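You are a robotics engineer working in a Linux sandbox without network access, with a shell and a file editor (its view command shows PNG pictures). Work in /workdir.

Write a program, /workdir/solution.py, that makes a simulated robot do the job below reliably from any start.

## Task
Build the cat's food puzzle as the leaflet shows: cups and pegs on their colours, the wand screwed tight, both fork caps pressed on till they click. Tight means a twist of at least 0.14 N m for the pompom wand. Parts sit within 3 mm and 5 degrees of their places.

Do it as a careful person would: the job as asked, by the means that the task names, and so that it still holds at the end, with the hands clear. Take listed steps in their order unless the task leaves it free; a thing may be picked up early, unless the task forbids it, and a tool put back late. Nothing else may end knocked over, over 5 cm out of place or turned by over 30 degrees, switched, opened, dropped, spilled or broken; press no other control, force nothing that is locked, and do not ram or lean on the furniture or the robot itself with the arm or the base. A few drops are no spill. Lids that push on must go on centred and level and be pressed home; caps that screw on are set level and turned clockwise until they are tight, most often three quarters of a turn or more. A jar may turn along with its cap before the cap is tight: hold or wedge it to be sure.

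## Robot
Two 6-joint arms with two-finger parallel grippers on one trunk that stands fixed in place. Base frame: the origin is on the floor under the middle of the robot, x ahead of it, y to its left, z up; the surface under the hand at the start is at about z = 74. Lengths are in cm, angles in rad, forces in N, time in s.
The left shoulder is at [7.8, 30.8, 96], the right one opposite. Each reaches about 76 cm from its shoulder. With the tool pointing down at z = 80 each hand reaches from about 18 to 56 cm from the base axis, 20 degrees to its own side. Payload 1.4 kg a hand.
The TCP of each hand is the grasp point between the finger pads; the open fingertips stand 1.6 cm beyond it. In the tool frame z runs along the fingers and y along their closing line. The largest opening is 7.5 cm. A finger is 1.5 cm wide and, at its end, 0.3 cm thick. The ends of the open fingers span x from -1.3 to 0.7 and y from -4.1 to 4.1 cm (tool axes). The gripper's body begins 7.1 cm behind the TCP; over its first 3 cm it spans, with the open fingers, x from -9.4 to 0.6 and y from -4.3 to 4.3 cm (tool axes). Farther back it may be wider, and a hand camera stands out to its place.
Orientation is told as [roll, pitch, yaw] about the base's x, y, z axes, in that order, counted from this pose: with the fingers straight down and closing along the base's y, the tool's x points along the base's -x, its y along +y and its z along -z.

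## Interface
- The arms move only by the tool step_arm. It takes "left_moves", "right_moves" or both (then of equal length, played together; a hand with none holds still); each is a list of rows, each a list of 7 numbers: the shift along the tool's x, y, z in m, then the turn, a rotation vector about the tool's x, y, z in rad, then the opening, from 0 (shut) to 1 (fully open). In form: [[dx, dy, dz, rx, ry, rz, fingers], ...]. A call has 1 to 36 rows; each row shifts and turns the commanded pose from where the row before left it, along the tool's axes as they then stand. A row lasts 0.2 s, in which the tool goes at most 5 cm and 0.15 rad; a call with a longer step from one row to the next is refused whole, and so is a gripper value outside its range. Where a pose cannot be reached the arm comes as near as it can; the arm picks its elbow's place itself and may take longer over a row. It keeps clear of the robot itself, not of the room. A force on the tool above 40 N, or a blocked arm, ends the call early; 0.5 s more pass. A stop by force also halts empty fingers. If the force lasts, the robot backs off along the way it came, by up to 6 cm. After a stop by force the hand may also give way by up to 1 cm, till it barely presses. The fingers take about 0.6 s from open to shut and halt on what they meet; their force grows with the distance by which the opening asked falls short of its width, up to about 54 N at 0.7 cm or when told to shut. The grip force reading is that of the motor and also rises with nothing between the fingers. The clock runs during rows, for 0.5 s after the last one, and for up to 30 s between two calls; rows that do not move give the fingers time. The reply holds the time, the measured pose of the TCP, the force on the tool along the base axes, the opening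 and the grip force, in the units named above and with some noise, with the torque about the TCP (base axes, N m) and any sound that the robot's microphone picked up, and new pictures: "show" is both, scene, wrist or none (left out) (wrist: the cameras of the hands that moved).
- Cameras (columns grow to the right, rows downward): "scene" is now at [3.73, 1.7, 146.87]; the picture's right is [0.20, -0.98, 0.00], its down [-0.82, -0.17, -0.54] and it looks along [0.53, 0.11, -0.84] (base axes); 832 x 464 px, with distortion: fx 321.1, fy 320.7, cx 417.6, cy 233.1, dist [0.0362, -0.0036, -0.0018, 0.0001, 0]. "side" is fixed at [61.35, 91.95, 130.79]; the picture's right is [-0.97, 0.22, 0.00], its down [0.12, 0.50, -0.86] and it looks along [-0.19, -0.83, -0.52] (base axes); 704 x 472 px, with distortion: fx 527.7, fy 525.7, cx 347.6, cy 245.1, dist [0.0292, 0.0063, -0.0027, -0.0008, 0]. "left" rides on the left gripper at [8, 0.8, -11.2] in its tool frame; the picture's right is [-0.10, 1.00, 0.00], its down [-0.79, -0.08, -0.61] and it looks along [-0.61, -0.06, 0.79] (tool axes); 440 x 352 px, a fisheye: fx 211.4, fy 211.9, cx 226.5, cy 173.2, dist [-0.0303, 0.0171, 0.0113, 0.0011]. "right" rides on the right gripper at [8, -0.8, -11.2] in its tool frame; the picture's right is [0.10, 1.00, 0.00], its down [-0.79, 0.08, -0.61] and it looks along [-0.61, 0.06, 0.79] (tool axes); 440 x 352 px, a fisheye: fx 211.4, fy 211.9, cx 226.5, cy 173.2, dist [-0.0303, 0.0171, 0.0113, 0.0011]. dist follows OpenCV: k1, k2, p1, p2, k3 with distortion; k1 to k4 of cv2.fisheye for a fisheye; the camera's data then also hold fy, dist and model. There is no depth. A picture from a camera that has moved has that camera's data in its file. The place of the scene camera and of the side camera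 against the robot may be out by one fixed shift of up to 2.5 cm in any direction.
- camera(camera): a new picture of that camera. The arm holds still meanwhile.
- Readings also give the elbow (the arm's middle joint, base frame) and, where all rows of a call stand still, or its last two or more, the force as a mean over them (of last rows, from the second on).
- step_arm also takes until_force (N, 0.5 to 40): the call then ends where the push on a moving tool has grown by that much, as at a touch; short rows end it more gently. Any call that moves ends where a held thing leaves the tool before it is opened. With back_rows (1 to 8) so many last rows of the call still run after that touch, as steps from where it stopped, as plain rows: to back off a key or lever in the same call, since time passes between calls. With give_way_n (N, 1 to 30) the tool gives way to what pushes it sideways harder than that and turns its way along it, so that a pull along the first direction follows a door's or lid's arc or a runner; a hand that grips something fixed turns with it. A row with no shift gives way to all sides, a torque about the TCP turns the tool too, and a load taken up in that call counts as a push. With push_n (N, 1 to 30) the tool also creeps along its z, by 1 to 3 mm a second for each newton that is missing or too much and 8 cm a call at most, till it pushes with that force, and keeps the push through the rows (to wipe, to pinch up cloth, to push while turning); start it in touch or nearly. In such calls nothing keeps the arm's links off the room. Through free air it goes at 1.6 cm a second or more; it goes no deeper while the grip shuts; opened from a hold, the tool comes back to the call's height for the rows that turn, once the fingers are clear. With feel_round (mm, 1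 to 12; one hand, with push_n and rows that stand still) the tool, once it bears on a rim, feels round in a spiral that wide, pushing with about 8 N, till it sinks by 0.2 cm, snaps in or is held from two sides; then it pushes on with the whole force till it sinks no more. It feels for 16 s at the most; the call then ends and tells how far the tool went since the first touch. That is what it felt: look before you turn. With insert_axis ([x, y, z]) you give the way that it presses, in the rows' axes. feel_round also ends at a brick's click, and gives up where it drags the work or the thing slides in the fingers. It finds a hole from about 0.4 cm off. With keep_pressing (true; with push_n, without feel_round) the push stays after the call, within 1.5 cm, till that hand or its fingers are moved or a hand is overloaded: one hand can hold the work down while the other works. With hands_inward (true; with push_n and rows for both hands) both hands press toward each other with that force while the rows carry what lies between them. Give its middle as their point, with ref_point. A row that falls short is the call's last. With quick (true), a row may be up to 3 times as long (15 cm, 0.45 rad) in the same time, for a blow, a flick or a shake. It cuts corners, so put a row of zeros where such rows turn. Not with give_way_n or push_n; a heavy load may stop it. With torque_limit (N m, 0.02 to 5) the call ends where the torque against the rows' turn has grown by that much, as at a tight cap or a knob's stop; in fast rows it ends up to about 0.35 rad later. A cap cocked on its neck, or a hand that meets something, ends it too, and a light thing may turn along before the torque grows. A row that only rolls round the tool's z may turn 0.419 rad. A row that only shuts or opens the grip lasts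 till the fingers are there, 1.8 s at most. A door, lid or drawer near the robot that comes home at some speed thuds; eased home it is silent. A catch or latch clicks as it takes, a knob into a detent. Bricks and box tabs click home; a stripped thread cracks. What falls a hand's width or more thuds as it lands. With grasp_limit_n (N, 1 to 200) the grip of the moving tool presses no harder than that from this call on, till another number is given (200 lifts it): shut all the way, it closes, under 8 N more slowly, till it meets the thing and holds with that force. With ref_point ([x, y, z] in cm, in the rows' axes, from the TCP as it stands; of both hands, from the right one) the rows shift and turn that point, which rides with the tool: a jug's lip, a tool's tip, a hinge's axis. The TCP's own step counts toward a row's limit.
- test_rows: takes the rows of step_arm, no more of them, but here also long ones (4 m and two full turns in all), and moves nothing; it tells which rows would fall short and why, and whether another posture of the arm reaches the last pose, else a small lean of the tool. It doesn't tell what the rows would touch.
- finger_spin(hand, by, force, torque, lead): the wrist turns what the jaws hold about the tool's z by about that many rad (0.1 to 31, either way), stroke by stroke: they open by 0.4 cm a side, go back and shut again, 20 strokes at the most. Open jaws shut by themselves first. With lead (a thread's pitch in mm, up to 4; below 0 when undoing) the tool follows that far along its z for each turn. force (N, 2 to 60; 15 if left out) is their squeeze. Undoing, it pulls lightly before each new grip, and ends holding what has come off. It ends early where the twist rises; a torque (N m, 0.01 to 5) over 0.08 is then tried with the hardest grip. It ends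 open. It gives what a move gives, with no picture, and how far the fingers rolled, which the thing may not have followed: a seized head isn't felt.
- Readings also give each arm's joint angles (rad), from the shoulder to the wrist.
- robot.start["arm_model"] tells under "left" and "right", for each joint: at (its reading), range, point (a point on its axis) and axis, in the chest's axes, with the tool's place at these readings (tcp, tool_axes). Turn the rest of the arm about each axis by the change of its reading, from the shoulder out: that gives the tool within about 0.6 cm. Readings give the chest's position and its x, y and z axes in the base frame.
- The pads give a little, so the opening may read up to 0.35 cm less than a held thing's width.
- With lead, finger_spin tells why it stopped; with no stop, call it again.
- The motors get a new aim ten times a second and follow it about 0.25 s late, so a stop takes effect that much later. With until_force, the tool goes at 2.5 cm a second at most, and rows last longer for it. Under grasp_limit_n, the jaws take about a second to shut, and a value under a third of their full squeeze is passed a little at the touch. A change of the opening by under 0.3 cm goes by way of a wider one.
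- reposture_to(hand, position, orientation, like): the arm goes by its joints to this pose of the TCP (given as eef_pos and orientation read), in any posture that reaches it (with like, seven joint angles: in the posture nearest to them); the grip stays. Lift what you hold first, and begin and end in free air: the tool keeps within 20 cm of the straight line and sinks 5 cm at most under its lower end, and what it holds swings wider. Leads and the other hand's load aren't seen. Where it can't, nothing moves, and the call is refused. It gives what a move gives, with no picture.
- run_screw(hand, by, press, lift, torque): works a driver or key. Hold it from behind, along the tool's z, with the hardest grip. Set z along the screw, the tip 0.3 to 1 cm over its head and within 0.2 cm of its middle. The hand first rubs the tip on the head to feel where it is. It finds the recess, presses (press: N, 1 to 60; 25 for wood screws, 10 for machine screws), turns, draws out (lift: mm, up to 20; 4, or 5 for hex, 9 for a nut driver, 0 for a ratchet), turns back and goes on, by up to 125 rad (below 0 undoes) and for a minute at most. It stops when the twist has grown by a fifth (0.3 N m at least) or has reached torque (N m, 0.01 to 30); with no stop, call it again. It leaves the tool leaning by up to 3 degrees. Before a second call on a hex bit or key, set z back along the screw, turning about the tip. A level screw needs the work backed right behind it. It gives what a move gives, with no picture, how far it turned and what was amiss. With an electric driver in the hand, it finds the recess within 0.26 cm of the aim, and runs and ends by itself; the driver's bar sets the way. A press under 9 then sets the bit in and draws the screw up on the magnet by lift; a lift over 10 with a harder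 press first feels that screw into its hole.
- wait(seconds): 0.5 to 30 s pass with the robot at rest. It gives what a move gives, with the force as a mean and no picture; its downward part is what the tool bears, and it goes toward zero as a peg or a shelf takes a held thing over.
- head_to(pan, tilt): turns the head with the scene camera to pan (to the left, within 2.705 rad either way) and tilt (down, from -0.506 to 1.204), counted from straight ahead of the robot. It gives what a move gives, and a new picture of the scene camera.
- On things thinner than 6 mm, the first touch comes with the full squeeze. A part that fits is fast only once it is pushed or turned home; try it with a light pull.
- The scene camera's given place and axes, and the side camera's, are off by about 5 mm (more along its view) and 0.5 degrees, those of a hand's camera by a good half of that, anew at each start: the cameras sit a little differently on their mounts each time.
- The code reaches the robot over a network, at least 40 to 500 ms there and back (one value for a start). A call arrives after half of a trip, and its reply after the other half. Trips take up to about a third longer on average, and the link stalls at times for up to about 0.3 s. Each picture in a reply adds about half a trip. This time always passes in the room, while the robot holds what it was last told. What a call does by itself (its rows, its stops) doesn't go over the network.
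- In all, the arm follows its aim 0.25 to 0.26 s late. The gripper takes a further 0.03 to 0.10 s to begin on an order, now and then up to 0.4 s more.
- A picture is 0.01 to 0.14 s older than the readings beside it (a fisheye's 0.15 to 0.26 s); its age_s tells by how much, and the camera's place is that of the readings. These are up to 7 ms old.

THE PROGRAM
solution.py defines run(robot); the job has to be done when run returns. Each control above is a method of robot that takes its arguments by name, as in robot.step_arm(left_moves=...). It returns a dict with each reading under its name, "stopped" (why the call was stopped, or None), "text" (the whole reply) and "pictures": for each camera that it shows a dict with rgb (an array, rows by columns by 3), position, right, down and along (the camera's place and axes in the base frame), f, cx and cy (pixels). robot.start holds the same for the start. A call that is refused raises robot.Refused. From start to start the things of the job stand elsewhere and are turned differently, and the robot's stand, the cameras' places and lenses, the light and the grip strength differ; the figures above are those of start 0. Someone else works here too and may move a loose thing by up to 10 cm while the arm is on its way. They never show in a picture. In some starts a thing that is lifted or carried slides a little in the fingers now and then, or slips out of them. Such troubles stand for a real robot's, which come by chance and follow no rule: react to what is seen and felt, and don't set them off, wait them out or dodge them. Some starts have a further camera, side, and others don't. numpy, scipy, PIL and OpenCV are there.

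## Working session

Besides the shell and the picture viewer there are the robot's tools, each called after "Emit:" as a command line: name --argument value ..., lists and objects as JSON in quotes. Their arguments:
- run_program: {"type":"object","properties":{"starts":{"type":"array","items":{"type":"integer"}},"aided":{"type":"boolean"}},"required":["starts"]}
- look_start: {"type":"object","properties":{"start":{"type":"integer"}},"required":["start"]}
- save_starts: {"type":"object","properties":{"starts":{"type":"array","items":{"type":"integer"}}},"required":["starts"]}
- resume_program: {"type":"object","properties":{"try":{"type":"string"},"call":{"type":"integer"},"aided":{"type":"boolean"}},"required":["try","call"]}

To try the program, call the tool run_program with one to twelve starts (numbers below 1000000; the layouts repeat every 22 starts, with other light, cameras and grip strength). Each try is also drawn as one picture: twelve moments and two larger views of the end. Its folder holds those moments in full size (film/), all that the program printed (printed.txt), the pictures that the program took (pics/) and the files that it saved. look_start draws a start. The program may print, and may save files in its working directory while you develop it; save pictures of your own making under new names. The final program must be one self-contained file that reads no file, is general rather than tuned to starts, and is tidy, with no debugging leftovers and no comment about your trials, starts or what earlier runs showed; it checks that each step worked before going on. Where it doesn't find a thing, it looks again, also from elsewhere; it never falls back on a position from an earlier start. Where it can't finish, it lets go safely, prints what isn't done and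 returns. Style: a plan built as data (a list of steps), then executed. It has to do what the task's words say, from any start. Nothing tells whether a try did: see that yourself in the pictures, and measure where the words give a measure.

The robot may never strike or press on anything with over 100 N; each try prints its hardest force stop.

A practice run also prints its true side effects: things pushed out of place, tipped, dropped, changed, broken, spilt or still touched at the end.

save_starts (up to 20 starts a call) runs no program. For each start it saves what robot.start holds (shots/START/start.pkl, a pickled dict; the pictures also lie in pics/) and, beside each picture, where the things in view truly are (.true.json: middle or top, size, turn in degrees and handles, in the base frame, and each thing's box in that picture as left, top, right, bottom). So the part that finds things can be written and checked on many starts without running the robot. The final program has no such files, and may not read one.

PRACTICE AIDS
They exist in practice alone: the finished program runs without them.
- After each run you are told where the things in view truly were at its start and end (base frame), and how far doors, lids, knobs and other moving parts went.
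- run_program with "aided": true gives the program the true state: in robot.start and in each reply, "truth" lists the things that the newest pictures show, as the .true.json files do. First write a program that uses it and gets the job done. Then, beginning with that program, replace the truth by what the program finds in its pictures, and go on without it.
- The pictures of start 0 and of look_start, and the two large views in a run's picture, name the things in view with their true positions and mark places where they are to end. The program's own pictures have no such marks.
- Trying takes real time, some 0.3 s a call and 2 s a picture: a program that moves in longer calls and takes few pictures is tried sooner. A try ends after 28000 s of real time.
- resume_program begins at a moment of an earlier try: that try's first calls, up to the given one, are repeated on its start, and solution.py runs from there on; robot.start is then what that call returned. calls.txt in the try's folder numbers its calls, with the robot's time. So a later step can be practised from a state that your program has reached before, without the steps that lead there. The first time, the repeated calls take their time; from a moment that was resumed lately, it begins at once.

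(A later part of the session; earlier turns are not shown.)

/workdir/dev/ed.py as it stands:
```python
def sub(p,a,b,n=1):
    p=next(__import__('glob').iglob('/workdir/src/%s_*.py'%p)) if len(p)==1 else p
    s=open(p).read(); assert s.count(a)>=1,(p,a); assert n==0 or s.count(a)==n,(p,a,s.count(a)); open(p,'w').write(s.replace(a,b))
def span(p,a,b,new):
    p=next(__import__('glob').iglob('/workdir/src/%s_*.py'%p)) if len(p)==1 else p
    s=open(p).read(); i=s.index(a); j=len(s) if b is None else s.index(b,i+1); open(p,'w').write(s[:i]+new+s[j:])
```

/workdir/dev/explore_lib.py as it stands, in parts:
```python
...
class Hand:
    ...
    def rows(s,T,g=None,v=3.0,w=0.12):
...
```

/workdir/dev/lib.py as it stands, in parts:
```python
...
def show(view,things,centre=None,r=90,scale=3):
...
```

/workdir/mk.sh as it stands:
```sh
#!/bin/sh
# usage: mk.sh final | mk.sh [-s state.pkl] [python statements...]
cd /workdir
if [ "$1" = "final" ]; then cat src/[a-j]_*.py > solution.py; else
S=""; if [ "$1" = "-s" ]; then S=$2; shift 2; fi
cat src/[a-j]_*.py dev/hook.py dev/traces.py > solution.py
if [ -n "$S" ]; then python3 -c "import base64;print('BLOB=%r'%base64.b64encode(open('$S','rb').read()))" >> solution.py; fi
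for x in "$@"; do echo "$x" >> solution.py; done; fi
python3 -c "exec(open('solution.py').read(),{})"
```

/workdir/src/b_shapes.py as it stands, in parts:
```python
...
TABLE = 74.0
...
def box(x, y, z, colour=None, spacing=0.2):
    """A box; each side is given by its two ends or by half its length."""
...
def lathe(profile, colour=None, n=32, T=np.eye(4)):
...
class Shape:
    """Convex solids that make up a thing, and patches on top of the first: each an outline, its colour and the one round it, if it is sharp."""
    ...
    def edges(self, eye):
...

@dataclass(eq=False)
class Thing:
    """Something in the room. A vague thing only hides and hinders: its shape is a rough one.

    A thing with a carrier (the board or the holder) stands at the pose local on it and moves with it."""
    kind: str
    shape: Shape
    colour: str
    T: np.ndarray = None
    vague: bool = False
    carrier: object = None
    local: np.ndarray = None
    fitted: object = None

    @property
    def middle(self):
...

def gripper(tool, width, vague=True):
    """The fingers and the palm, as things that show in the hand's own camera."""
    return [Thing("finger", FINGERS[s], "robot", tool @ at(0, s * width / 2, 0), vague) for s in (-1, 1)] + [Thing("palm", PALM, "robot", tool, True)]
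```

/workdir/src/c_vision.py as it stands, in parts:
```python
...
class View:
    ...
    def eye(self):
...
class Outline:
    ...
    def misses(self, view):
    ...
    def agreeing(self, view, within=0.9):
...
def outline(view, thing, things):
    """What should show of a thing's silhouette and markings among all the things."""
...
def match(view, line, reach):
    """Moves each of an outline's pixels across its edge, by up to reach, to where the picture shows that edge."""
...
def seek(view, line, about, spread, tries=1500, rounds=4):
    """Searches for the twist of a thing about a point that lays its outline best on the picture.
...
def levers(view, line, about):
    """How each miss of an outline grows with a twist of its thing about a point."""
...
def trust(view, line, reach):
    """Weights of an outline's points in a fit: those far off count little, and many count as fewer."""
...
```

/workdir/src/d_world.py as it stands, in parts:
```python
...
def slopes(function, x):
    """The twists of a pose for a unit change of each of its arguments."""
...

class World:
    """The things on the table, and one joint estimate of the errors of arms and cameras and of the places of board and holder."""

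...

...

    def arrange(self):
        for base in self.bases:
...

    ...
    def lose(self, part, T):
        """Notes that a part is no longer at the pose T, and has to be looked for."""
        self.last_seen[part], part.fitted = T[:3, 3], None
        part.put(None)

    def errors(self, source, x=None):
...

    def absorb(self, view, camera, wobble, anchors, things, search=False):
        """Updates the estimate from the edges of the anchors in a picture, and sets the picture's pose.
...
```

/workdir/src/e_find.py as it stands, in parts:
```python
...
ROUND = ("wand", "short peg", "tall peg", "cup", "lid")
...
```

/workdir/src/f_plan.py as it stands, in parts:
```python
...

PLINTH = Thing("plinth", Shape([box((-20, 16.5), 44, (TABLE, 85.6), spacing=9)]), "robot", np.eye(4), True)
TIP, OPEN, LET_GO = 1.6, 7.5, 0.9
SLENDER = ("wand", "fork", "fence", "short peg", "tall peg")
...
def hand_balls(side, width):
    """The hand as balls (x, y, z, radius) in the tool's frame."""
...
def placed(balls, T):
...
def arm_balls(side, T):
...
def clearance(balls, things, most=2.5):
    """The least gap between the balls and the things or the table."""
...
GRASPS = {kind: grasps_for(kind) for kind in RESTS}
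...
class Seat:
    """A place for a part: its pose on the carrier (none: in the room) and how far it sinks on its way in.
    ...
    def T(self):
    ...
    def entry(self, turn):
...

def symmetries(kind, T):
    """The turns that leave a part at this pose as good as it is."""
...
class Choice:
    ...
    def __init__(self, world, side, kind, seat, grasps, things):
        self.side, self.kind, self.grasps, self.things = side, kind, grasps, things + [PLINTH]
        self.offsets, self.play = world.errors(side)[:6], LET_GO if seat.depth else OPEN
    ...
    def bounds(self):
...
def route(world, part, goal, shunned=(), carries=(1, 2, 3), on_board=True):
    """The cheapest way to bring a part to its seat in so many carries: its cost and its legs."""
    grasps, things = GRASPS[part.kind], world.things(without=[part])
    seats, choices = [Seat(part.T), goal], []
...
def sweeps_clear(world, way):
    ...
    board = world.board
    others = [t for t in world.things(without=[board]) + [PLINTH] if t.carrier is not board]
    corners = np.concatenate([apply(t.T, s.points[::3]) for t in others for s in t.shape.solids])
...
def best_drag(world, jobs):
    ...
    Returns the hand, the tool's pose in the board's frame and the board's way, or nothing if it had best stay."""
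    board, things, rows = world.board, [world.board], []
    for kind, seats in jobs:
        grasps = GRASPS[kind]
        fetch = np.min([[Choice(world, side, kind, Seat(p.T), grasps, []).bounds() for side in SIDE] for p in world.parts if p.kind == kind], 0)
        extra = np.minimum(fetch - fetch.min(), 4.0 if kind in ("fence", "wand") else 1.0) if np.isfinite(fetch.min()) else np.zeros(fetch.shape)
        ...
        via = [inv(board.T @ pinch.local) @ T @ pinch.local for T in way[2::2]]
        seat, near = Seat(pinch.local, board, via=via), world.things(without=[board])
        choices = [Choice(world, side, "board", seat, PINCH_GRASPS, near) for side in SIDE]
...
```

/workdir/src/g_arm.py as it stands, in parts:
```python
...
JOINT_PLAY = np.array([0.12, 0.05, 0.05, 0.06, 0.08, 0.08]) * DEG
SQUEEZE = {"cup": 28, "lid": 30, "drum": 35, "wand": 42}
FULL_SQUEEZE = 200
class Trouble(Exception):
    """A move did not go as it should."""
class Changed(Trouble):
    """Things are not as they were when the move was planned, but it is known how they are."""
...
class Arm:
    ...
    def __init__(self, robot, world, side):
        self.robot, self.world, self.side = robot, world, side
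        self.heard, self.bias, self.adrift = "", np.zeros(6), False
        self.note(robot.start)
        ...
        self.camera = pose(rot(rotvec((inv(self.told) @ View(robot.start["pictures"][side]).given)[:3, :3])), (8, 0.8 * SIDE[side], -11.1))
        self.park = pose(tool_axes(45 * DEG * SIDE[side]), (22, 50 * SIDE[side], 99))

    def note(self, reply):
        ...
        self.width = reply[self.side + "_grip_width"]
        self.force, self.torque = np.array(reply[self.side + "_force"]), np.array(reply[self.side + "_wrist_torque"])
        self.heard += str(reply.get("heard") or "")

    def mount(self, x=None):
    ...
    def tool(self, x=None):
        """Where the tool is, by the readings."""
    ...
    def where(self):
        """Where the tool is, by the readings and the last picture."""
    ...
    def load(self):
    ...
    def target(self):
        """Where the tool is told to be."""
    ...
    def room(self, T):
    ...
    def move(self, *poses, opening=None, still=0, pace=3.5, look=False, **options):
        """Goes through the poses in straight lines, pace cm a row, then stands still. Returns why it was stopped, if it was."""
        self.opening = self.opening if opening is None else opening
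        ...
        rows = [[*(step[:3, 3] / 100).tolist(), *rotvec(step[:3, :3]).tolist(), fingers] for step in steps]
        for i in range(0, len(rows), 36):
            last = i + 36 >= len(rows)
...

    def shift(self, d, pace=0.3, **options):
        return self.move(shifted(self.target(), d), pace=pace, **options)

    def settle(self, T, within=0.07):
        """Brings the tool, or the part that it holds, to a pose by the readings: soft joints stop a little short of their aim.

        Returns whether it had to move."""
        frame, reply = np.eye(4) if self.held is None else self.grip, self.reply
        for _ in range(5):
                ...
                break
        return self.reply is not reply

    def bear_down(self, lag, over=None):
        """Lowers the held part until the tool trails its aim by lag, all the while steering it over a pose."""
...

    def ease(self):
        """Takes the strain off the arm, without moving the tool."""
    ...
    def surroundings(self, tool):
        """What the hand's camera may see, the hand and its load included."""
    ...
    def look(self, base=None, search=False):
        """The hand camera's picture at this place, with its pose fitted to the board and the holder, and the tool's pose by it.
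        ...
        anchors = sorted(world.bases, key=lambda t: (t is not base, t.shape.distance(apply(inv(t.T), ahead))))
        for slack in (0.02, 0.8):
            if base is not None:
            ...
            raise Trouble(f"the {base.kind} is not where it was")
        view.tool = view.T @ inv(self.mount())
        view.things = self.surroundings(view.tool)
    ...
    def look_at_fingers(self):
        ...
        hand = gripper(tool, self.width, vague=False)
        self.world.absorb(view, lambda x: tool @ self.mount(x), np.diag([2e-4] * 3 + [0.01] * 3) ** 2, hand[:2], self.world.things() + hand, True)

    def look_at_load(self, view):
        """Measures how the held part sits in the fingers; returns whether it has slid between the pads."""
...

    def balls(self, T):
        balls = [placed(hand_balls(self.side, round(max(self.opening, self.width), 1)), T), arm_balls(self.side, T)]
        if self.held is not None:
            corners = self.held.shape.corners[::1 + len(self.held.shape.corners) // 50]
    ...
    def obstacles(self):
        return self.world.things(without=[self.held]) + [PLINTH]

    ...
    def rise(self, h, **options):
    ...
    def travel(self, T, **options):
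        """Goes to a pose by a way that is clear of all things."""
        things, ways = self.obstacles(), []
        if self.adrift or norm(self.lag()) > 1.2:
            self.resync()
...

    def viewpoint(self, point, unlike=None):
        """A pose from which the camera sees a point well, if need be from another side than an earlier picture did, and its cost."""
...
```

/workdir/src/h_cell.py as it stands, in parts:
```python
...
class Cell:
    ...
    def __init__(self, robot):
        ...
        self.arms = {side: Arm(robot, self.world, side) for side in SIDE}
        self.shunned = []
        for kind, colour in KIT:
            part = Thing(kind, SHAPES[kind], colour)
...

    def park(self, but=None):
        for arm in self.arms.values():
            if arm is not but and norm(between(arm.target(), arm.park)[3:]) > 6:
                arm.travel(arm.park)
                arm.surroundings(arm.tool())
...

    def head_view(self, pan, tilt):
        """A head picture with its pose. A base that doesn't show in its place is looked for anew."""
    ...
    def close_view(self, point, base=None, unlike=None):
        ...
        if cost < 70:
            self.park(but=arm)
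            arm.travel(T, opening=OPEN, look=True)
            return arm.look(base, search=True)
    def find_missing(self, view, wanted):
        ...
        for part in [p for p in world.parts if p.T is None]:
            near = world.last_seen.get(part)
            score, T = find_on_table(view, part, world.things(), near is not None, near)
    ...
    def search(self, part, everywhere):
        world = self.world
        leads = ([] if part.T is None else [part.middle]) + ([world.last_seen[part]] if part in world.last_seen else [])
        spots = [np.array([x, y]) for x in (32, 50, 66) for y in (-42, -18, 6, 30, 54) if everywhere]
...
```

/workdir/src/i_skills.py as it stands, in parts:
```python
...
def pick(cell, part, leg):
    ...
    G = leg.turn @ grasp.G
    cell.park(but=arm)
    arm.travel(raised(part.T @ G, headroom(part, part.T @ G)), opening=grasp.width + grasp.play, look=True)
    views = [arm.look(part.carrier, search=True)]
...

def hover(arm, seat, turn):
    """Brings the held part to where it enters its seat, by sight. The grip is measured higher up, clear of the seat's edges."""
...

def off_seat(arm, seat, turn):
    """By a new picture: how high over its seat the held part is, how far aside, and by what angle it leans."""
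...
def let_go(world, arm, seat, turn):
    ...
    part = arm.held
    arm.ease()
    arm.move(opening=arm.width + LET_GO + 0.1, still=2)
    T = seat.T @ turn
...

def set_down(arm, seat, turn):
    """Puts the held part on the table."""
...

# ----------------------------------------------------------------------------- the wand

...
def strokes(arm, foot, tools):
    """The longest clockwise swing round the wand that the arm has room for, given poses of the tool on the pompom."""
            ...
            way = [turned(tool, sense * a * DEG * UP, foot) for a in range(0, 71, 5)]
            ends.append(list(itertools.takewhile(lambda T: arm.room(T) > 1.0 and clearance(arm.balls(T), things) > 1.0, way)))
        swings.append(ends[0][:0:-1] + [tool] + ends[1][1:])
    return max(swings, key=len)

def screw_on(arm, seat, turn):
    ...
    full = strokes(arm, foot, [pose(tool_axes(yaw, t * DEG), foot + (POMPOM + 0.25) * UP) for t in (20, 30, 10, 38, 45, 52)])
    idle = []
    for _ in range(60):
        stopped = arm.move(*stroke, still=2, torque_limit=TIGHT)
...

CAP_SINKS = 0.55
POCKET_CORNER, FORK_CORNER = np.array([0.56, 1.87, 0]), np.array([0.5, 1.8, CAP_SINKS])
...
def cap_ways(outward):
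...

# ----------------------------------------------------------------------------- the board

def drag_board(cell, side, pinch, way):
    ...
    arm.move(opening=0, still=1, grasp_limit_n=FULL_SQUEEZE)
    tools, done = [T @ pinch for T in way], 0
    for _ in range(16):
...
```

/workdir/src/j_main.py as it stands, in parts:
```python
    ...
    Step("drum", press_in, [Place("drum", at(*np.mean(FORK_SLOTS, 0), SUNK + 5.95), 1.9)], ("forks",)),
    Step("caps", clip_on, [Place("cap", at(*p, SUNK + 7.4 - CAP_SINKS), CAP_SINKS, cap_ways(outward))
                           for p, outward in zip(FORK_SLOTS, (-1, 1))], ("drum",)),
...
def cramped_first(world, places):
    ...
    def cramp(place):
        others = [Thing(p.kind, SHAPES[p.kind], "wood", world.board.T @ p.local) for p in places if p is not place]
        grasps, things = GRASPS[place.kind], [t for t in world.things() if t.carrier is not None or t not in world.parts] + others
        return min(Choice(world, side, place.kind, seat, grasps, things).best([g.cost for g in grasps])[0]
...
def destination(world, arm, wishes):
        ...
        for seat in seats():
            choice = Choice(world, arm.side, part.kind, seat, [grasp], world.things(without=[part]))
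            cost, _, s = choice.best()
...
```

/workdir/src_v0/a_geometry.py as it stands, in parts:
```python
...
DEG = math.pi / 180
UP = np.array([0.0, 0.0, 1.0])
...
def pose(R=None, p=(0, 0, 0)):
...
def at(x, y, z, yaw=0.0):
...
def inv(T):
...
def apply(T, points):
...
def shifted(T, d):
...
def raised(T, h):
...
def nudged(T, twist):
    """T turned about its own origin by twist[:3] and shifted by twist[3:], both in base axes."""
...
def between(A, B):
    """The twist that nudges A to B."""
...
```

```bash
cd /workdir; python3 - <<'E'
import pickle,glob
for f in sorted(glob.glob('/workdir/runs/025_start5/lk/*.rep'))[50:53]:
    r=pickle.load(open(f,'rb')); print({k:r[k] for k in r if 'force' in k or 'allow' in k})
E
grep -n "can't take" runs/025_start*/say.txt | awk -F: '{print $1}' | uniq -c; grep -B6 -A3 "can't take" runs/025_start8/say.txt | grep -E '^ *[0-9]+ ' | cut -c1-220 | head -24; grep -A2 -B2 "leant" runs/025_start12/say.txt | cut -c1-150 | head -12; grep -h -E "passed its limit" -B3 runs/025_start*/say.txt | cut -c1-150
```

```text
{'left_force': [-0.4, 0.6, -0.2], 'left_mean force': [-0.45, 0.21, -0.45], 'left_finger_force': 0.1, 'right_force': [0.8, 0.0, 0.7], 'right_mean force': [0.08, 0.21, 0.02], 'right_finger_force': 0.0, "left joints allow a turn about the tool's z of": [0.873, -0.349]}
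{'left_force': [0.1, 0.3, 0.4], 'left_mean force': [-0.1, 0.17, 0.48], 'left_finger_force': 0.1, 'right_force': [0.0, -0.1, -0.3], 'right_mean force': [0.06, -0.1, 0.25], 'right_finger_force': 0.1, "left joints allow a turn about the tool's z of": [0.349, -0.175]}
{'left_force': [-0.2, -0.9, 1.0], 'left_mean force': [-0.72, -0.63, 0.13], 'left_finger_force': 0.0, 'right_force': [-0.6, -0.2, -0.7], 'right_mean force': [0.17, -0.01, 0.13], 'right_finger_force': 0.1, "left joints allow a turn about the tool's z of": [0.349, -0.349]}
      1 runs/025_start6/say.txt
     24 runs/025_start8/say.txt
 785 1468s    mv ]d [65.1 29.2 119.3]mm lag [-155.51 -130.91 -140.93] F [1.0, 4.1, -1.2] Tq [-0.04, -0.11, -0.32] w 4.08 51.7 
 786 1469s     ~ step_arm left hand out of reach, approached as far as the arm can: row 1 (row 1: the arm would meet the other arm; short by 1.4 cm and 0.035 rad)
 786 1469s    mv ]d [65.1 29.2 119.3]mm lag [-163.09 -124.25 -154.43] F [1.5, 2.8, -2.2] Tq [-0.03, -0.17, -0.27] w 4.08 52.1 
 787 1470s     = look good 179 bias [0.1 -0.0 0.2]d [1.1 2.0 -0.1]mm
 787 1470s     = look_at_load 38/44 moved [-0.3 0.5 0.1]d [-0.3 0.0 -0.2]mm
 787 1470s    = off_seat high 38.5 aside 92.6 lean 9.4
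 788 1475s     ~ step_arm left hand out of reach, approached as far as the arm can: row 18 (row 18: the arm can't take that pose from this posture; short by 1.1 cm and 0.0 rad)
 789 1476s     ~ step_arm left hand out of reach, approached as far as the arm can: row 3 (row 3: the arm can't take that pose from this posture; short by 0.6 cm and 0.0 rad)
 791 1480s      ~ step_arm left hand out of reach, approached as far as the arm can: row 9 (row 9: the arm would meet the other arm; short by 0.6 cm and 0.017 rad)
 791 1480s     = look good 74 bias [0.0 0.0 0.0]d [-0.1 0.2 -0.0]mm
 791 1480s     = look_at_load 40/44 moved [0.3 -0.3 -0.1]d [0.1 0.1 0.1]mm
 809 1511s    mv ]d [78.6 -1.3 158.2]mm lag [-151.34 -121.21  -61.76] F [9.5, 8.7, -9.3] Tq [-0.19, -1.08, -1.2] w 4.08 51.6 
 810 1512s    mv ]d [78.8 -1.4 158.3]mm lag [-154.54 -124.12  -64.87] F [10.7, 8.1, -8.1] Tq [-0.19, -1.08, -1.19] w 4.08 51.8 
 811 1514s    mv ]d [78.7 -1.4 158.3]mm lag [-157.44 -127.12  -67.87] F [9.7, 8.7, -8.2] Tq [-0.16, -1.09, -1.2] w 4.08 51.6 
 812 1515s     = look good 118 bias [0.5 -0.2 0.7]d [4.0 6.0 -1.1]mm
 812 1515s     = look_at_load 39/44 moved [-0.1 -0.3 -0.0]d [0.1 -0.2 -0.0]mm
 812 1515s    = off_seat high 76.7 aside 80.0 lean 4.6
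 813 1518s     ~ step_arm left hand out of reach, approached as far as the arm can: row 4 (row 4: the arm can't take that pose from this posture; short by 1.0 cm and 0.0 rad)
 814 1519s     ~ step_arm left hand out of reach, approached as far as the arm can: row 2 (row 2: the arm can't take that pose from this posture; short by 0.6 cm and 0.0 rad)
 814 1519s     REFUSED reposture_to it found no way there; nothing moved
 815 1521s      ~ step_arm left hand out of reach, approached as far as the arm can: row 4 (row 4: the arm would meet the other arm; short by 0.8 cm and 0.017 rad)
 815 1521s     = look good 112 bias [0.5 -0.1 0.5]d [3.7 6.9 -0.4]mm
 816 1523s     mv ]d [83.3 -1.9 157.3]mm lag [-63.76 -45.87 -41.76] F [3.5, 4.2, -4.7] Tq [-0.05, -0.53, -0.61] w 4.08 51.4 
 817 1524s     mv ]d [83.3 -1.9 157.4]mm lag [-63.76 -45.88 -43.44] F [4.0, 4.6, -5.3] Tq [-0.05, -0.62, -0.61] w 4.08 51.6 
 652 1913s     = look good 372 bias [-0.2 -0.3 -0.3]d [1.1 -3.2 0.7]mm
 652 1913s    = hover miss [-6.4 -0.5 -3.0]d [16.0 -48.9 65.0]mm
 653 1928s     ~ step_arm right hand out of reach, approached as far as the arm can: row 3 (row 3: the arm would meet the robot's body; short by 0.0 c
 653 1928s    mv  lag [-0.03 -0.02 -5.97] F [0.8, -1.0, 0.4] Tq [-0.01, 0.01, 0.05] w 0.52 58.5 
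 654 1929s     = look good 391 bias [-0.0 0.0 -0.2]d [1.2 -2.1 -0.3]mm
 654 1929s     = look_at_load 41/46 moved [0.5 1.0 0.4]d [-0.6 0.5 -0.0]mm
 654 1929s    = off_seat high 58.3 aside 43.8 lean 3.8
 655 1930s     ~ step_arm the right forearm leant on something, up to 6 N
 658 1934s      ~ step_arm right hand out of reach, approached as far as the arm can: row 2 (row 2: the arm would meet the other arm; short by 1.2 cm 
 658 1934s     = look good 390 bias [-0.1 0.1 -0.4]d [1.5 -3.0 -0.9]mm
 658 1934s     = look_at_load 34/43 moved [-0.6 -0.5 -0.5]d [0.3 -0.6 0.1]mm
 658 1934s     = look good 390 bias [-0.1 0.1 -0.4]d [1.4 -3.0 -0.8]mm
  22  130s    = look good 319 bias [0.0 0.0 0.2]d [1.0 1.2 -0.6]mm
  24  133s    = reach_down miss [0.1 0.4 -0.3]d [-0.9 -0.2 1.3]mm
  25  134s    mv  lag [ 0.25 -2.27 -2.66] F [1.3, -1.4, 3.1] Tq [0.08, -0.01, 0.04] w 1.76 54.4 
  31  142s     ~ step_arm stops so far: 1, the hardest at 40 N stopped in row 3 (left hand): the force on the tool passed its limit at 40 N (the readi
--
 753 2162s   press_in 
 754 2168s     = look good 301 bias [-0.1 -0.3 0.4]d [0.1 0.9 2.2]mm
 754 2168s     = look_at_load 26/40 moved [-0.2 -0.6 0.0]d [1.2 -0.3 0.9]mm
 755 2170s      ~ step_arm stops so far: 1, the hardest at 46 N stopped in row 6 (left hand): the force on the tool passed its limit at 46 N (the read
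 756 2172s       ~ step_arm stops so far: 1, the hardest at 46 N
 756 2172s     = look good 296 bias [-0.1 -0.3 0.5]d [0.5 1.8 2.3]mm
 757 2173s      ~ step_arm stops so far: 2, the hardest at 48 N stopped in row 5 (left hand): the force on the tool passed its limit at 48 N (the read
--
 664 2114s     = look_at_load 9/26 moved [0.1 0.1 -0.1]d [0.1 0.2 0.0]mm
 666 2117s     = look good 130 bias [-0.0 0.1 -0.2]d [-0.1 -1.2 -0.9]mm
 666 2117s    = hover miss [-0.1 -0.2 -0.2]d [-0.0 0.1 0.1]mm
 668 2120s      ~ step_arm stops so far: 1, the hardest at 42 N stopped in row 3 (left hand): the force on the tool passed its limit at 42 N (the read
--
 484 1215s     = look_at_load 21/36 moved [-0.1 0.1 0.0]d [-0.0 0.1 -0.6]mm
 486 1219s     = look good 148 bias [-0.2 -0.1 0.2]d [-0.6 0.7 -0.8]mm
 486 1219s    = hover miss [-0.0 -0.1 -0.5]d [0.1 0.6 1.1]mm
 487 1225s     ~ step_arm the right tool went since the first touch: [0.17, 0.0, -1.3] stops so far: 1, the hardest at 61 N stopped in row 3 (right ha
--
 505 1267s       ~ step_arm stops so far: 1, the hardest at 61 N
 505 1267s     = look good 147 bias [-0.1 -0.1 0.2]d [-0.6 0.4 -0.7]mm
 505 1267s    = hover miss [-0.0 0.2 0.1]d [-0.5 0.1 0.4]mm
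 506 1273s     ~ step_arm the right tool went since the first touch: [-0.22, -0.18, -0.08] stops so far: 2, the hardest at 61 N stopped in row 3 (righ
```

```bash
cd /workdir; cp -r src /tmp/src_025; cat > /tmp/e.py <<'E'
exec(open('/workdir/dev/ed.py').read())
# ---- world: side-effect free absorb
span('d','    def absorb(',None,'''    def weigh(self, view, camera, wobble, anchors, things, search=False, slack=0.0):
        """What the edges of the anchors in a picture would make of the estimate. The first anchor may have moved by slack.

        camera gives the picture's pose from the estimate, and wobble is the covariance of what a single picture adds to it."""
        x0, n = self.x.copy(), len(self.x)
        cov = block_diag(self.cov, wobble)
        if slack:
            cov[(self.SLOTS[anchors[0].kind],) * 2] += np.diag([slack / 16, slack, slack]) ** 2
        moves_camera = np.c_[slopes(camera, x0), np.eye(6)]

        def place(z):
            self.x = x0 + z[:n]
            self.arrange()
            view.T = nudged(camera(self.x), z[n:])
            return z

        def moves(thing):
            """The twist of a thing against the camera, about the camera, for a change of each unknown."""
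            twists = -moves_camera
            if thing.kind in self.SLOTS:
                twists[2:5, self.SLOTS[thing.kind]] += np.eye(3)
                twists[3:, self.SLOTS[thing.kind].start] += np.cross(UP, view.eye - thing.T[:3, 3])
            return twists

        z = place(np.zeros(n + 6))
        if search:
            line = outline(view, anchors[0], things)
            M = moves(line.thing)
            spread = np.linalg.cholesky(M @ cov @ M.T)
            z = place(cov @ M.T @ np.linalg.solve(spread.T, seek(view, line, view.eye, spread)[0]))
        prior = H = np.linalg.inv(cov)
        for reach in (5, 3, 2):
            lines = [match(view, outline(view, t, things), reach) for t in anchors]
            for _ in range(3):
                H, g = prior.copy(), prior @ z
                for line in lines:
                    if line.found.sum() > 8:
                        J, w = levers(view, line, view.eye) @ moves(line.thing), trust(view, line, reach)
                        H += J.T @ (J * w[:, None])
                        g += J.T @ (w * line.misses(view))
                z = place(z - np.linalg.solve(H, g))
        finding = Finding(int(lines[0].agreeing(view).sum()), len(lines[0].points), self.x, np.linalg.inv(H)[:n, :n], view.T)
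        place(np.zeros(n + 6))
        return finding

    def adopt(self, view, finding):
        """Takes over a finding if its picture bears it out; returns whether it does."""
        if finding.share > 0.35:
            self.x, self.cov, view.T = finding.x, finding.cov, finding.camera
            self.arrange()
        return finding.share > 0.35


''')
sub('d','class World:','''@dataclass
class Finding:
    """An estimate, with the camera's pose, and how many points of an outline bear it out, of those that should show."""
    good: int
    shown: int
    x: np.ndarray
    cov: np.ndarray
    camera: np.ndarray

    @property
    def share(self):
        return self.good / max(self.shown, 1)


class World:''')
sub('d','''        self.last_seen[part], part.fitted = T[:3, 3], None
''','''        self.last_seen[part], part.fitted = Thing(part.kind, part.shape, part.colour, T, True), None
''')
sub('d','''    def arrange(self):''','''    def obstacles(self, without=()):
        """What a hand must keep clear of. A lost part may still be where it was last."""
        return self.things(without) + [ghost for part, ghost in self.last_seen.items() if part.T is None] + [TRUNK]

    def arrange(self):''')
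sub('f','''PLINTH = Thing("plinth", Shape([box((-20, 16.5), 44, (TABLE, 85.6), spacing=9)]), "robot", np.eye(4), True)
''','')
sub('b','''

def gripper(''','''TRUNK = Thing("trunk", Shape([box((-20, 16.5), 44, (TABLE, 85.6), spacing=9)]
                             + [lathe([(7.6, 85), (7.6, 102)], n=12, T=at(6, 30 * s, 0)) for s in (-1, 1)]), "robot", np.eye(4), True)


def gripper(''')
sub('f','things + [PLINTH]','things')
sub('f','world.things(without=[board]) + [PLINTH]','world.obstacles(without=[board])')
sub('f','grasps, things = GRASPS[part.kind], world.things(without=[part])','grasps, things = GRASPS[part.kind], world.obstacles(without=[part])')
sub('f','board, things, rows = world.board, [world.board], []','board, things, rows = world.board, [world.board, TRUNK], []')
sub('f','Seat(p.T), grasps, []).bounds()','Seat(p.T), grasps, [TRUNK]).bounds()')
sub('f','via=via), world.things(without=[board])','via=via), world.obstacles(without=[board])')
sub('j','[t for t in world.things() if t.carrier is not None','[t for t in world.obstacles() if t.carrier is not None')
sub('j','[grasp], world.things(without=[part]))','[grasp], world.obstacles(without=[part]))')
# ---- arm
sub('g','SQUEEZE = {"cup"','STIFFNESS = np.array([200, 300, 200, 20, 15, 15]) * 100.0\nSQUEEZE = {"cup"')
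sub('g','''self.heard, self.bias, self.adrift = "", np.zeros(6), False''','''self.heard, self.bias, self.trail, self.adrift, self.partner = "", np.zeros(6), np.zeros(6), False, None''')
sub('g','''        self.force, self.torque = np.array(reply[self.side + "_force"]), np.array(reply[self.side + "_wrist_torque"])
''','''        self.force = np.array(reply.get(self.side + "_mean force", reply[self.side + "_force"]))
        self.torque = np.array(reply[self.side + "_wrist_torque"])
''')
span('g','        for i in range(0, len(rows), 36):','    def shift(','''        stopped = False
        for i in range(0, len(rows), 36):
            last = i + 36 >= len(rows)
            self.note(self.robot.step_arm(**{self.side + "_moves": rows[i:i + 36]}, show="wrist" if look and last else "none", **options))
            self.aim = aims[-1] if last else aims[i + 36]
            stopped = bool(self.reply["stopped"]) or "out of reach" in self.reply["text"]
            if stopped:
                self.aim, self.adrift = self.told, True
                break
        if self.held is not None and self.opening == 0 and self.width < 0.25:
            part, self.held = self.held, None
            self.world.lose(part, self.tool() @ self.grip)
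            raise Trouble(f"the {part.kind} slipped out of the fingers")
        return stopped

''')
sub('g','Returns why it was stopped, if it was.','Returns whether it was stopped.')
span('g','    def shift(','    def settle(','')
sub('g','''        Returns whether it had to move."""
        frame, reply = np.eye(4) if self.held is None else self.grip, self.reply''','''        Returns how far off it ends."""
        frame = np.eye(4) if self.held is None else self.grip''')
sub('g','''        return self.reply is not reply
''','''        self.trail = between(self.where(), self.target())
        return norm((self.where() @ frame - T)[:3, 3])
''')
span('g','    def bear_down(','    def ease(','''    def aim_to_push(self, T, force, point):
        """The aim that makes the tool push with a force at a point while it is held at the pose T: the joints give like springs."""
        J = slopes(lambda q: forward(self.side, q)[0], joints(self.side, T)[0])
        give = J @ (J.T @ np.r_[np.cross(point - T[:3, 3], force), force] / STIFFNESS)
        return nudged(T, give + self.trail)

    def bear(self, *stages, **options):
        """Leads the held part through stages, each a pose of it, the force that it is to push with there and the point that pushes."""
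        aims = [self.aim_to_push(T @ inv(self.grip), force, point) for T, force, point in stages]
        if self.move(*aims, **{"pace": 0.45, **options}):
            raise Trouble(f"the hand with the {self.held.kind} was stopped")

''')
span('g','        for slack in (0.02, 0.8):','        view.tool = view.T','''        things, findings = self.surroundings(self.tool()), []
        for play, slack in ((1, 0.02), (6, 0.15), (6, 0.8), (6, 2.5))[:1 if base is None else 4]:
            findings.append(world.weigh(view, lambda x: self.tool(x) @ self.mount(x), wobble * play**2, anchors, things, search or play > 1, slack))
            if findings[-1].share > 0.6 or findings[0].shown < 25:
                break
        best = max(enumerate(findings), key=lambda entry: entry[1].share - 0.06 * entry[0])[1]
        if not world.adopt(view, best) and base is not None and best.shown >= 25:
            raise Trouble(f"the {base.kind} is not where it was")
        view.good = best.good
''')
sub('g','''        self.world.absorb(view, lambda x: tool @ self.mount(x), np.diag([2e-4] * 3 + [0.01] * 3) ** 2, hand[:2], self.world.things() + hand, True)''',
'''        world, wobble = self.world, np.diag([2e-4] * 3 + [0.01] * 3) ** 2
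        world.adopt(view, world.weigh(view, lambda x: tool @ self.mount(x), wobble, hand[:2], world.things() + hand, True))''')
sub('g','''    def balls(self, T):
        balls = [placed(hand_balls(self.side, round(max(self.opening, self.width), 1)), T), arm_balls(self.side, T)]
        if self.held is not None:''','''    def balls(self, T, loaded=True, spread=0.0):
        balls = [placed(hand_balls(self.side, round(max(self.opening, self.width + spread), 1)), T), arm_balls(self.side, T)]
        if loaded and self.held is not None:''')
sub('g','return self.world.things(without=[self.held]) + [PLINTH]','return self.world.obstacles(without=[self.held])')
sub('g','''        """Goes to a pose by a way that is clear of all things."""
        things, ways = self.obstacles(), []
''','''        """Goes to a pose by a way that is clear of all things, once the other arm has made room."""
        if T is not self.parking:
            self.partner.park()
        things, ways = self.obstacles(), []
''')
sub('g','self.park = pose(','self.parking = pose(')
sub('g','''    def viewpoint(''','''    def park(self):
        if norm((self.tool() - self.parking)[:3, 3]) > 6:
            self.travel(self.parking)
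            self.surroundings(self.tool())

    def viewpoint(''')
# ---- cell
sub('h','''        self.shunned = []
''','''        self.arms["left"].partner, self.arms["right"].partner = self.arms["right"], self.arms["left"]
        self.shunned = []
''')
span('h','    def park(','    def head_view(','''    def park(self):
        for arm in sorted(self.arms.values(), key=lambda arm: abs(arm.tool()[1, 3])):
            arm.park()

    def anchor(self, view, base):
        """Fits a head picture's pose to the board and the holder. Returns whether this one shows where it is thought to be."""
        world, wobble = self.world, np.diag([1e-3] * 3 + [0.05] * 3) ** 2
        return world.adopt(view, world.weigh(view, lambda x: nudged(view.given, world.errors("head", x)), wobble,
                                             sorted(world.bases, key=lambda t: t is not base), world.things(), True))

''')
sub('h','arm.travel(arm.park)','arm.park()')
sub('h','            self.park(but=arm)\n','')
sub('i','    cell.park(but=arm)\n','',0)
sub('h','near = world.last_seen.get(part)','near = world.last_seen[part].middle if part in world.last_seen else None')
sub('h','[world.last_seen[part]] if','[world.last_seen[part].middle] if')
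E
python3 /tmp/e.py; grep -n PLINTH src/*
```

```text
(no output)
```

```bash
cd /workdir; cat > /tmp/e.py <<'E'
exec(open('/workdir/dev/ed.py').read())
span('i','def hover(','def off_seat(','''def hover(arm, seat, entry):
    """Brings the held part to where it enters its seat, by sight. The grip is measured higher up, clear of the seat's edges."""
    planned = arm.grip
    arm.travel(raised(entry(), 3.0) @ inv(planned), look=True)
    if arm.look_at_load(arm.look(seat.carrier, search=True)):
        arm.taken = arm.grip
    slide = between(planned, arm.grip)
    if norm(slide[3:]) > 0.6 or norm(slide[:3]) > 5 * DEG:
        raise Changed(f"the {arm.held.kind} slid in the fingers")
    miss = arm.settle(entry(), 0.15)
    if seat.carrier is not None and miss < 0.6:
        arm.look(seat.carrier)
        miss = arm.settle(entry(), 0.06)
    if miss > 0.5:
        raise Trouble(f"the {arm.held.kind} can't be brought over its place")


''')
span('i','def set_down(','# ----------------------------------------------------------------------------- the wand','''def press_home(arm, home, force):
    """Presses the held part straight down, wherever it stands and turned like home, until it sinks no more."""
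    for _ in range(5):
        was = arm.load()
        T = pose(home[:3, :3], was[:3, 3] - 0.3 * UP)
        arm.bear((T, -force * UP, T[:3, 3]))
        if (was - arm.load())[2, 3] < 0.15 and arm.force[2] > 0.5 * force:
            break


def set_down(arm, seat, turn):
    """Puts the held part on the table."""
    hover(arm, seat, lambda: seat.entry(turn))
    press_home(arm, seat.T @ turn, 2.0)


def sink_straight(arm, seat, turn):
    """Lowers the held part straight into its seat; returns whether it seems to have gone in."""
    hover(arm, seat, lambda: seat.entry(turn))
    T = raised(seat.T @ turn, max(seat.depth - 0.75, 0.1))
    arm.bear((T, np.zeros(3), T[:3, 3]))
    return (arm.load() - T)[2, 3] < 0.35


def hook_in(arm, seat, turn, hook):
    """Dips a corner of the held part into its seat, draws it snug against the wall there and levels the part."""
    def stage(M, draw, down):
        return seat.T @ M @ turn, seat.T[:3, :3] @ (draw * hook.pull - down * UP), apply(seat.T @ M, hook.corner)

    def at_corner(lean, deeper):
        return hook.at(apply(inv(seat.T) @ arm.load() @ inv(turn), hook.corner) + deeper * (hook.pull - UP), lean)

    hover(arm, seat, lambda: seat.T @ hook.poses(seat.depth)[0] @ turn)
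    landed = hook.at(hook.corner - hook.short + (seat.depth - 0.05) * UP)
    arm.bear(stage(landed, 0, 0), stage(raised(landed, -0.1), 0, 2.5))
    arm.bear(stage(hook.poses(seat.depth)[1], 1.8, 2.5))
    for _ in range(3):
        was = arm.load()
        arm.bear(stage(at_corner(1, 0.1), 2.0, 2.5))
        if norm((was - arm.load())[:3, 3]) < 0.12:
            break
    arm.bear(stage(at_corner(0, 0.1), 1.5, 3.0))


def fit_hooks(arm, seat, turn, hooks):
    """Those of the hooks that arm and hand have room for, the roomiest first."""
    things, options = arm.obstacles(), []
    for hook in hooks:
        tools = [seat.T @ M @ turn @ inv(arm.grip) for M in hook.poses(seat.depth)]
        spare = min(arm.room(T) for T in tools + [raised(tools[0], 3)])
        gap = clearance(np.vstack([arm.balls(T, loaded=False) for T in tools]), things, 1.0)
        if spare > 0.1 and gap > 0.05:
            options.append((min(spare, 2) / 2 + gap, hook))
    return [hook for _, hook in sorted(options, key=lambda entry: -entry[0])]


def hooks_for(arm, seat, turn):
    """The hooks for the held part. A round one is drawn along the camera's view, in which its place is least sure."""
    kind, ahead = arm.held.kind, unit((turn @ inv(arm.grip) @ arm.camera)[:2, 2])
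    if kind not in FEET:
        return []
    directions = [ahead, -ahead] if kind in ROUND else list(itertools.product((1, -1), repeat=2))
    for lean in (1.0, 0.5, 0.0):
        hooks = fit_hooks(arm, seat, turn, [Hook.of(kind, direction, lean) for direction in directions])
        if hooks:
            return hooks
    return []


def press_in(arm, seat, turn, proud=0.0):
    """Puts the held part into its seat and presses it home, or to proud above that. If it won't go straight, it is hooked in."""
    kind = arm.held.kind
    for attempt in range(5):
        hooks = hooks_for(arm, seat, turn) if attempt else []
        if hooks:
            hook_in(arm, seat, turn, hooks[(attempt - 1) % len(hooks)])
        if hooks or sink_straight(arm, seat, turn):
            press_home(arm, seat.T @ turn, 6.0 if kind in FEET else 2.5)
            high, aside, lean = off_seat(arm, seat, turn)
            if -0.5 < high - proud < 0.25 and aside < 0.6 and lean < 7 * DEG:
                return
        arm.ease()
        arm.rise(seat.depth + 1.5, pace=0.6)
    raise Trouble(f"the {kind} does not go into its place")


''')
sub('i','''arm.room(T) > 1.0 and clearance(arm.balls(T), things) > 1.0, way)))
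        swings.append(ends[0][:0:-1] + [tool] + ends[1][1:])
''','''arm.room(T) > 0.7 and clearance(arm.balls(T, False, 1.7), things) > 0.7, way)))
        swings.append(ends[0][:0:-1] + [tool] + ends[1][1:] if ends[0] or len(tools) == 1 else [])
''')
sub('i','''    idle = []
''','''    if len(full) < 5:
        full = strokes(arm, foot, [tool])
    idle = []
''')
span('i','CAP_SINKS = 0.55','# ----------------------------------------------------------------------------- the board','''CAP_SINKS = 0.8


def cap_hooks(outward):
    """A cap dips on the side away from the drum."""
    return [Hook.of("cap", (outward, end)) for end in (-1, 1)]


def clip_on(arm, seat, turn):
    """Hooks the cap over the fork, brings both upright and presses until it clicks."""
    for attempt in range(4):
        hooks = fit_hooks(arm, seat, turn, cap_hooks(np.sign(seat.via[0][0, 3])))
        if not hooks:
            break
        arm.heard = ""
        hook_in(arm, seat, turn, hooks[attempt % len(hooks)])
        amends = np.zeros(6)
        for force in (4, 8, 12, 14, 15, 15, 17, 19):
            home = seat.T @ turn
            T = nudged(raised(home, (arm.load() - home)[2, 3] - 0.1), amends)
            arm.bear((T, -force * UP, T[:3, 3]), pace=0.7, look=force > 12)
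            if force > 12:
                arm.look(seat.carrier)
            if "snap" in arm.heard or "click" in arm.heard:
                return
            miss = between(arm.load(), home)
            if force > 12 and miss[5] < -0.45:
                break
            amends += 0.7 * np.clip(miss, -np.repeat((4 * DEG, 0.5), 3), np.repeat((4 * DEG, 0.5), 3)) * (1, 1, 1, 1, 1, 0)
        arm.ease()
        arm.rise(2.5, pace=0.6)
    raise Trouble("the cap does not click on")


''')
span('i','    tools, done = [T @ pinch','    arm.ease()\n    arm.move(opening=3.6','''    tools, done, pull = [T @ pinch for T in way], 0, 7.0
    for _ in range(24):
        here = arm.where()[:3, 3]
        done = min(range(len(tools)), key=lambda i: norm(tools[i][:3, 3] - here))
        left = (tools[-1][:3, 3] - here) * (1, 1, 0)
        if norm(left) < 0.5 or pull > 22 or not 1.3 < arm.width < 2.4:
            break
        step = left * min(1.0, 1.5 / norm(left))
        T = pose(tools[min(done + 1, len(tools) - 1)][:3, :3], np.r_[(here + step)[:2], tools[0][2, 3]])
        if arm.move(arm.aim_to_push(T, pull * unit(left) + 1.5 * UP, T[:3, 3]), pace=0.7):
            break
        pull += 2.0 * np.clip(0.8 - (arm.where()[:3, 3] - here) @ step / (step @ step), -0.5, 1)
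''')
sub('f','''def symmetries(''','''FEET = {"fork": (0.5, 1.8), "fence": (0.3, 4.2), "cap": (0.56, 1.87), "cup": 2.05, "lid": 1.75, "short peg": 0.46, "tall peg": 0.46}


@dataclass
class Hook:
    """A way into a seat with one corner of the part's foot ahead, in the seat's frame.

    The part is tilted for that corner to be lowest, lands short of the seat's wall and is drawn along pull."""
    corner: np.ndarray
    tilt: np.ndarray
    pull: np.ndarray
    short: np.ndarray

    @staticmethod
    def of(kind, direction, lean=1.0):
        half, d = np.r_[np.broadcast_to(FEET[kind], 2), 1], np.r_[direction, 0.0]
        pull = -d if kind == "cap" else d
        return Hook(half * d, np.cross(UP, lean * np.minimum(0.22 / half, 11 * DEG) * d), pull, np.minimum(0.7 * half, 0.4) * pull)

    def at(self, corner, lean=1.0):
        """The part's pose with its corner at a point."""
        return shifted(turned(np.eye(4), lean * self.tilt, self.corner), corner - self.corner)

    def poses(self, depth):
        """The poses before it lands and after it has been drawn."""
        return self.at(self.corner - self.short + (depth + 0.3) * UP), self.at(self.corner + 0.1 * self.pull + (depth - 0.25) * UP)


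def symmetries(''')
sub('j','CAP_SINKS, cap_ways(outward))','CAP_SINKS, [hook.poses(CAP_SINKS) for hook in cap_hooks(outward)])')
E
python3 /tmp/e.py; ./mk.sh final; grep -n "bear_down\|\.shift(" src/* dev/traces.py
```

```text
dev/traces.py:25:trace('bear_down',None,lambda r,a,*x:status(a,'bore'),Arm)
```

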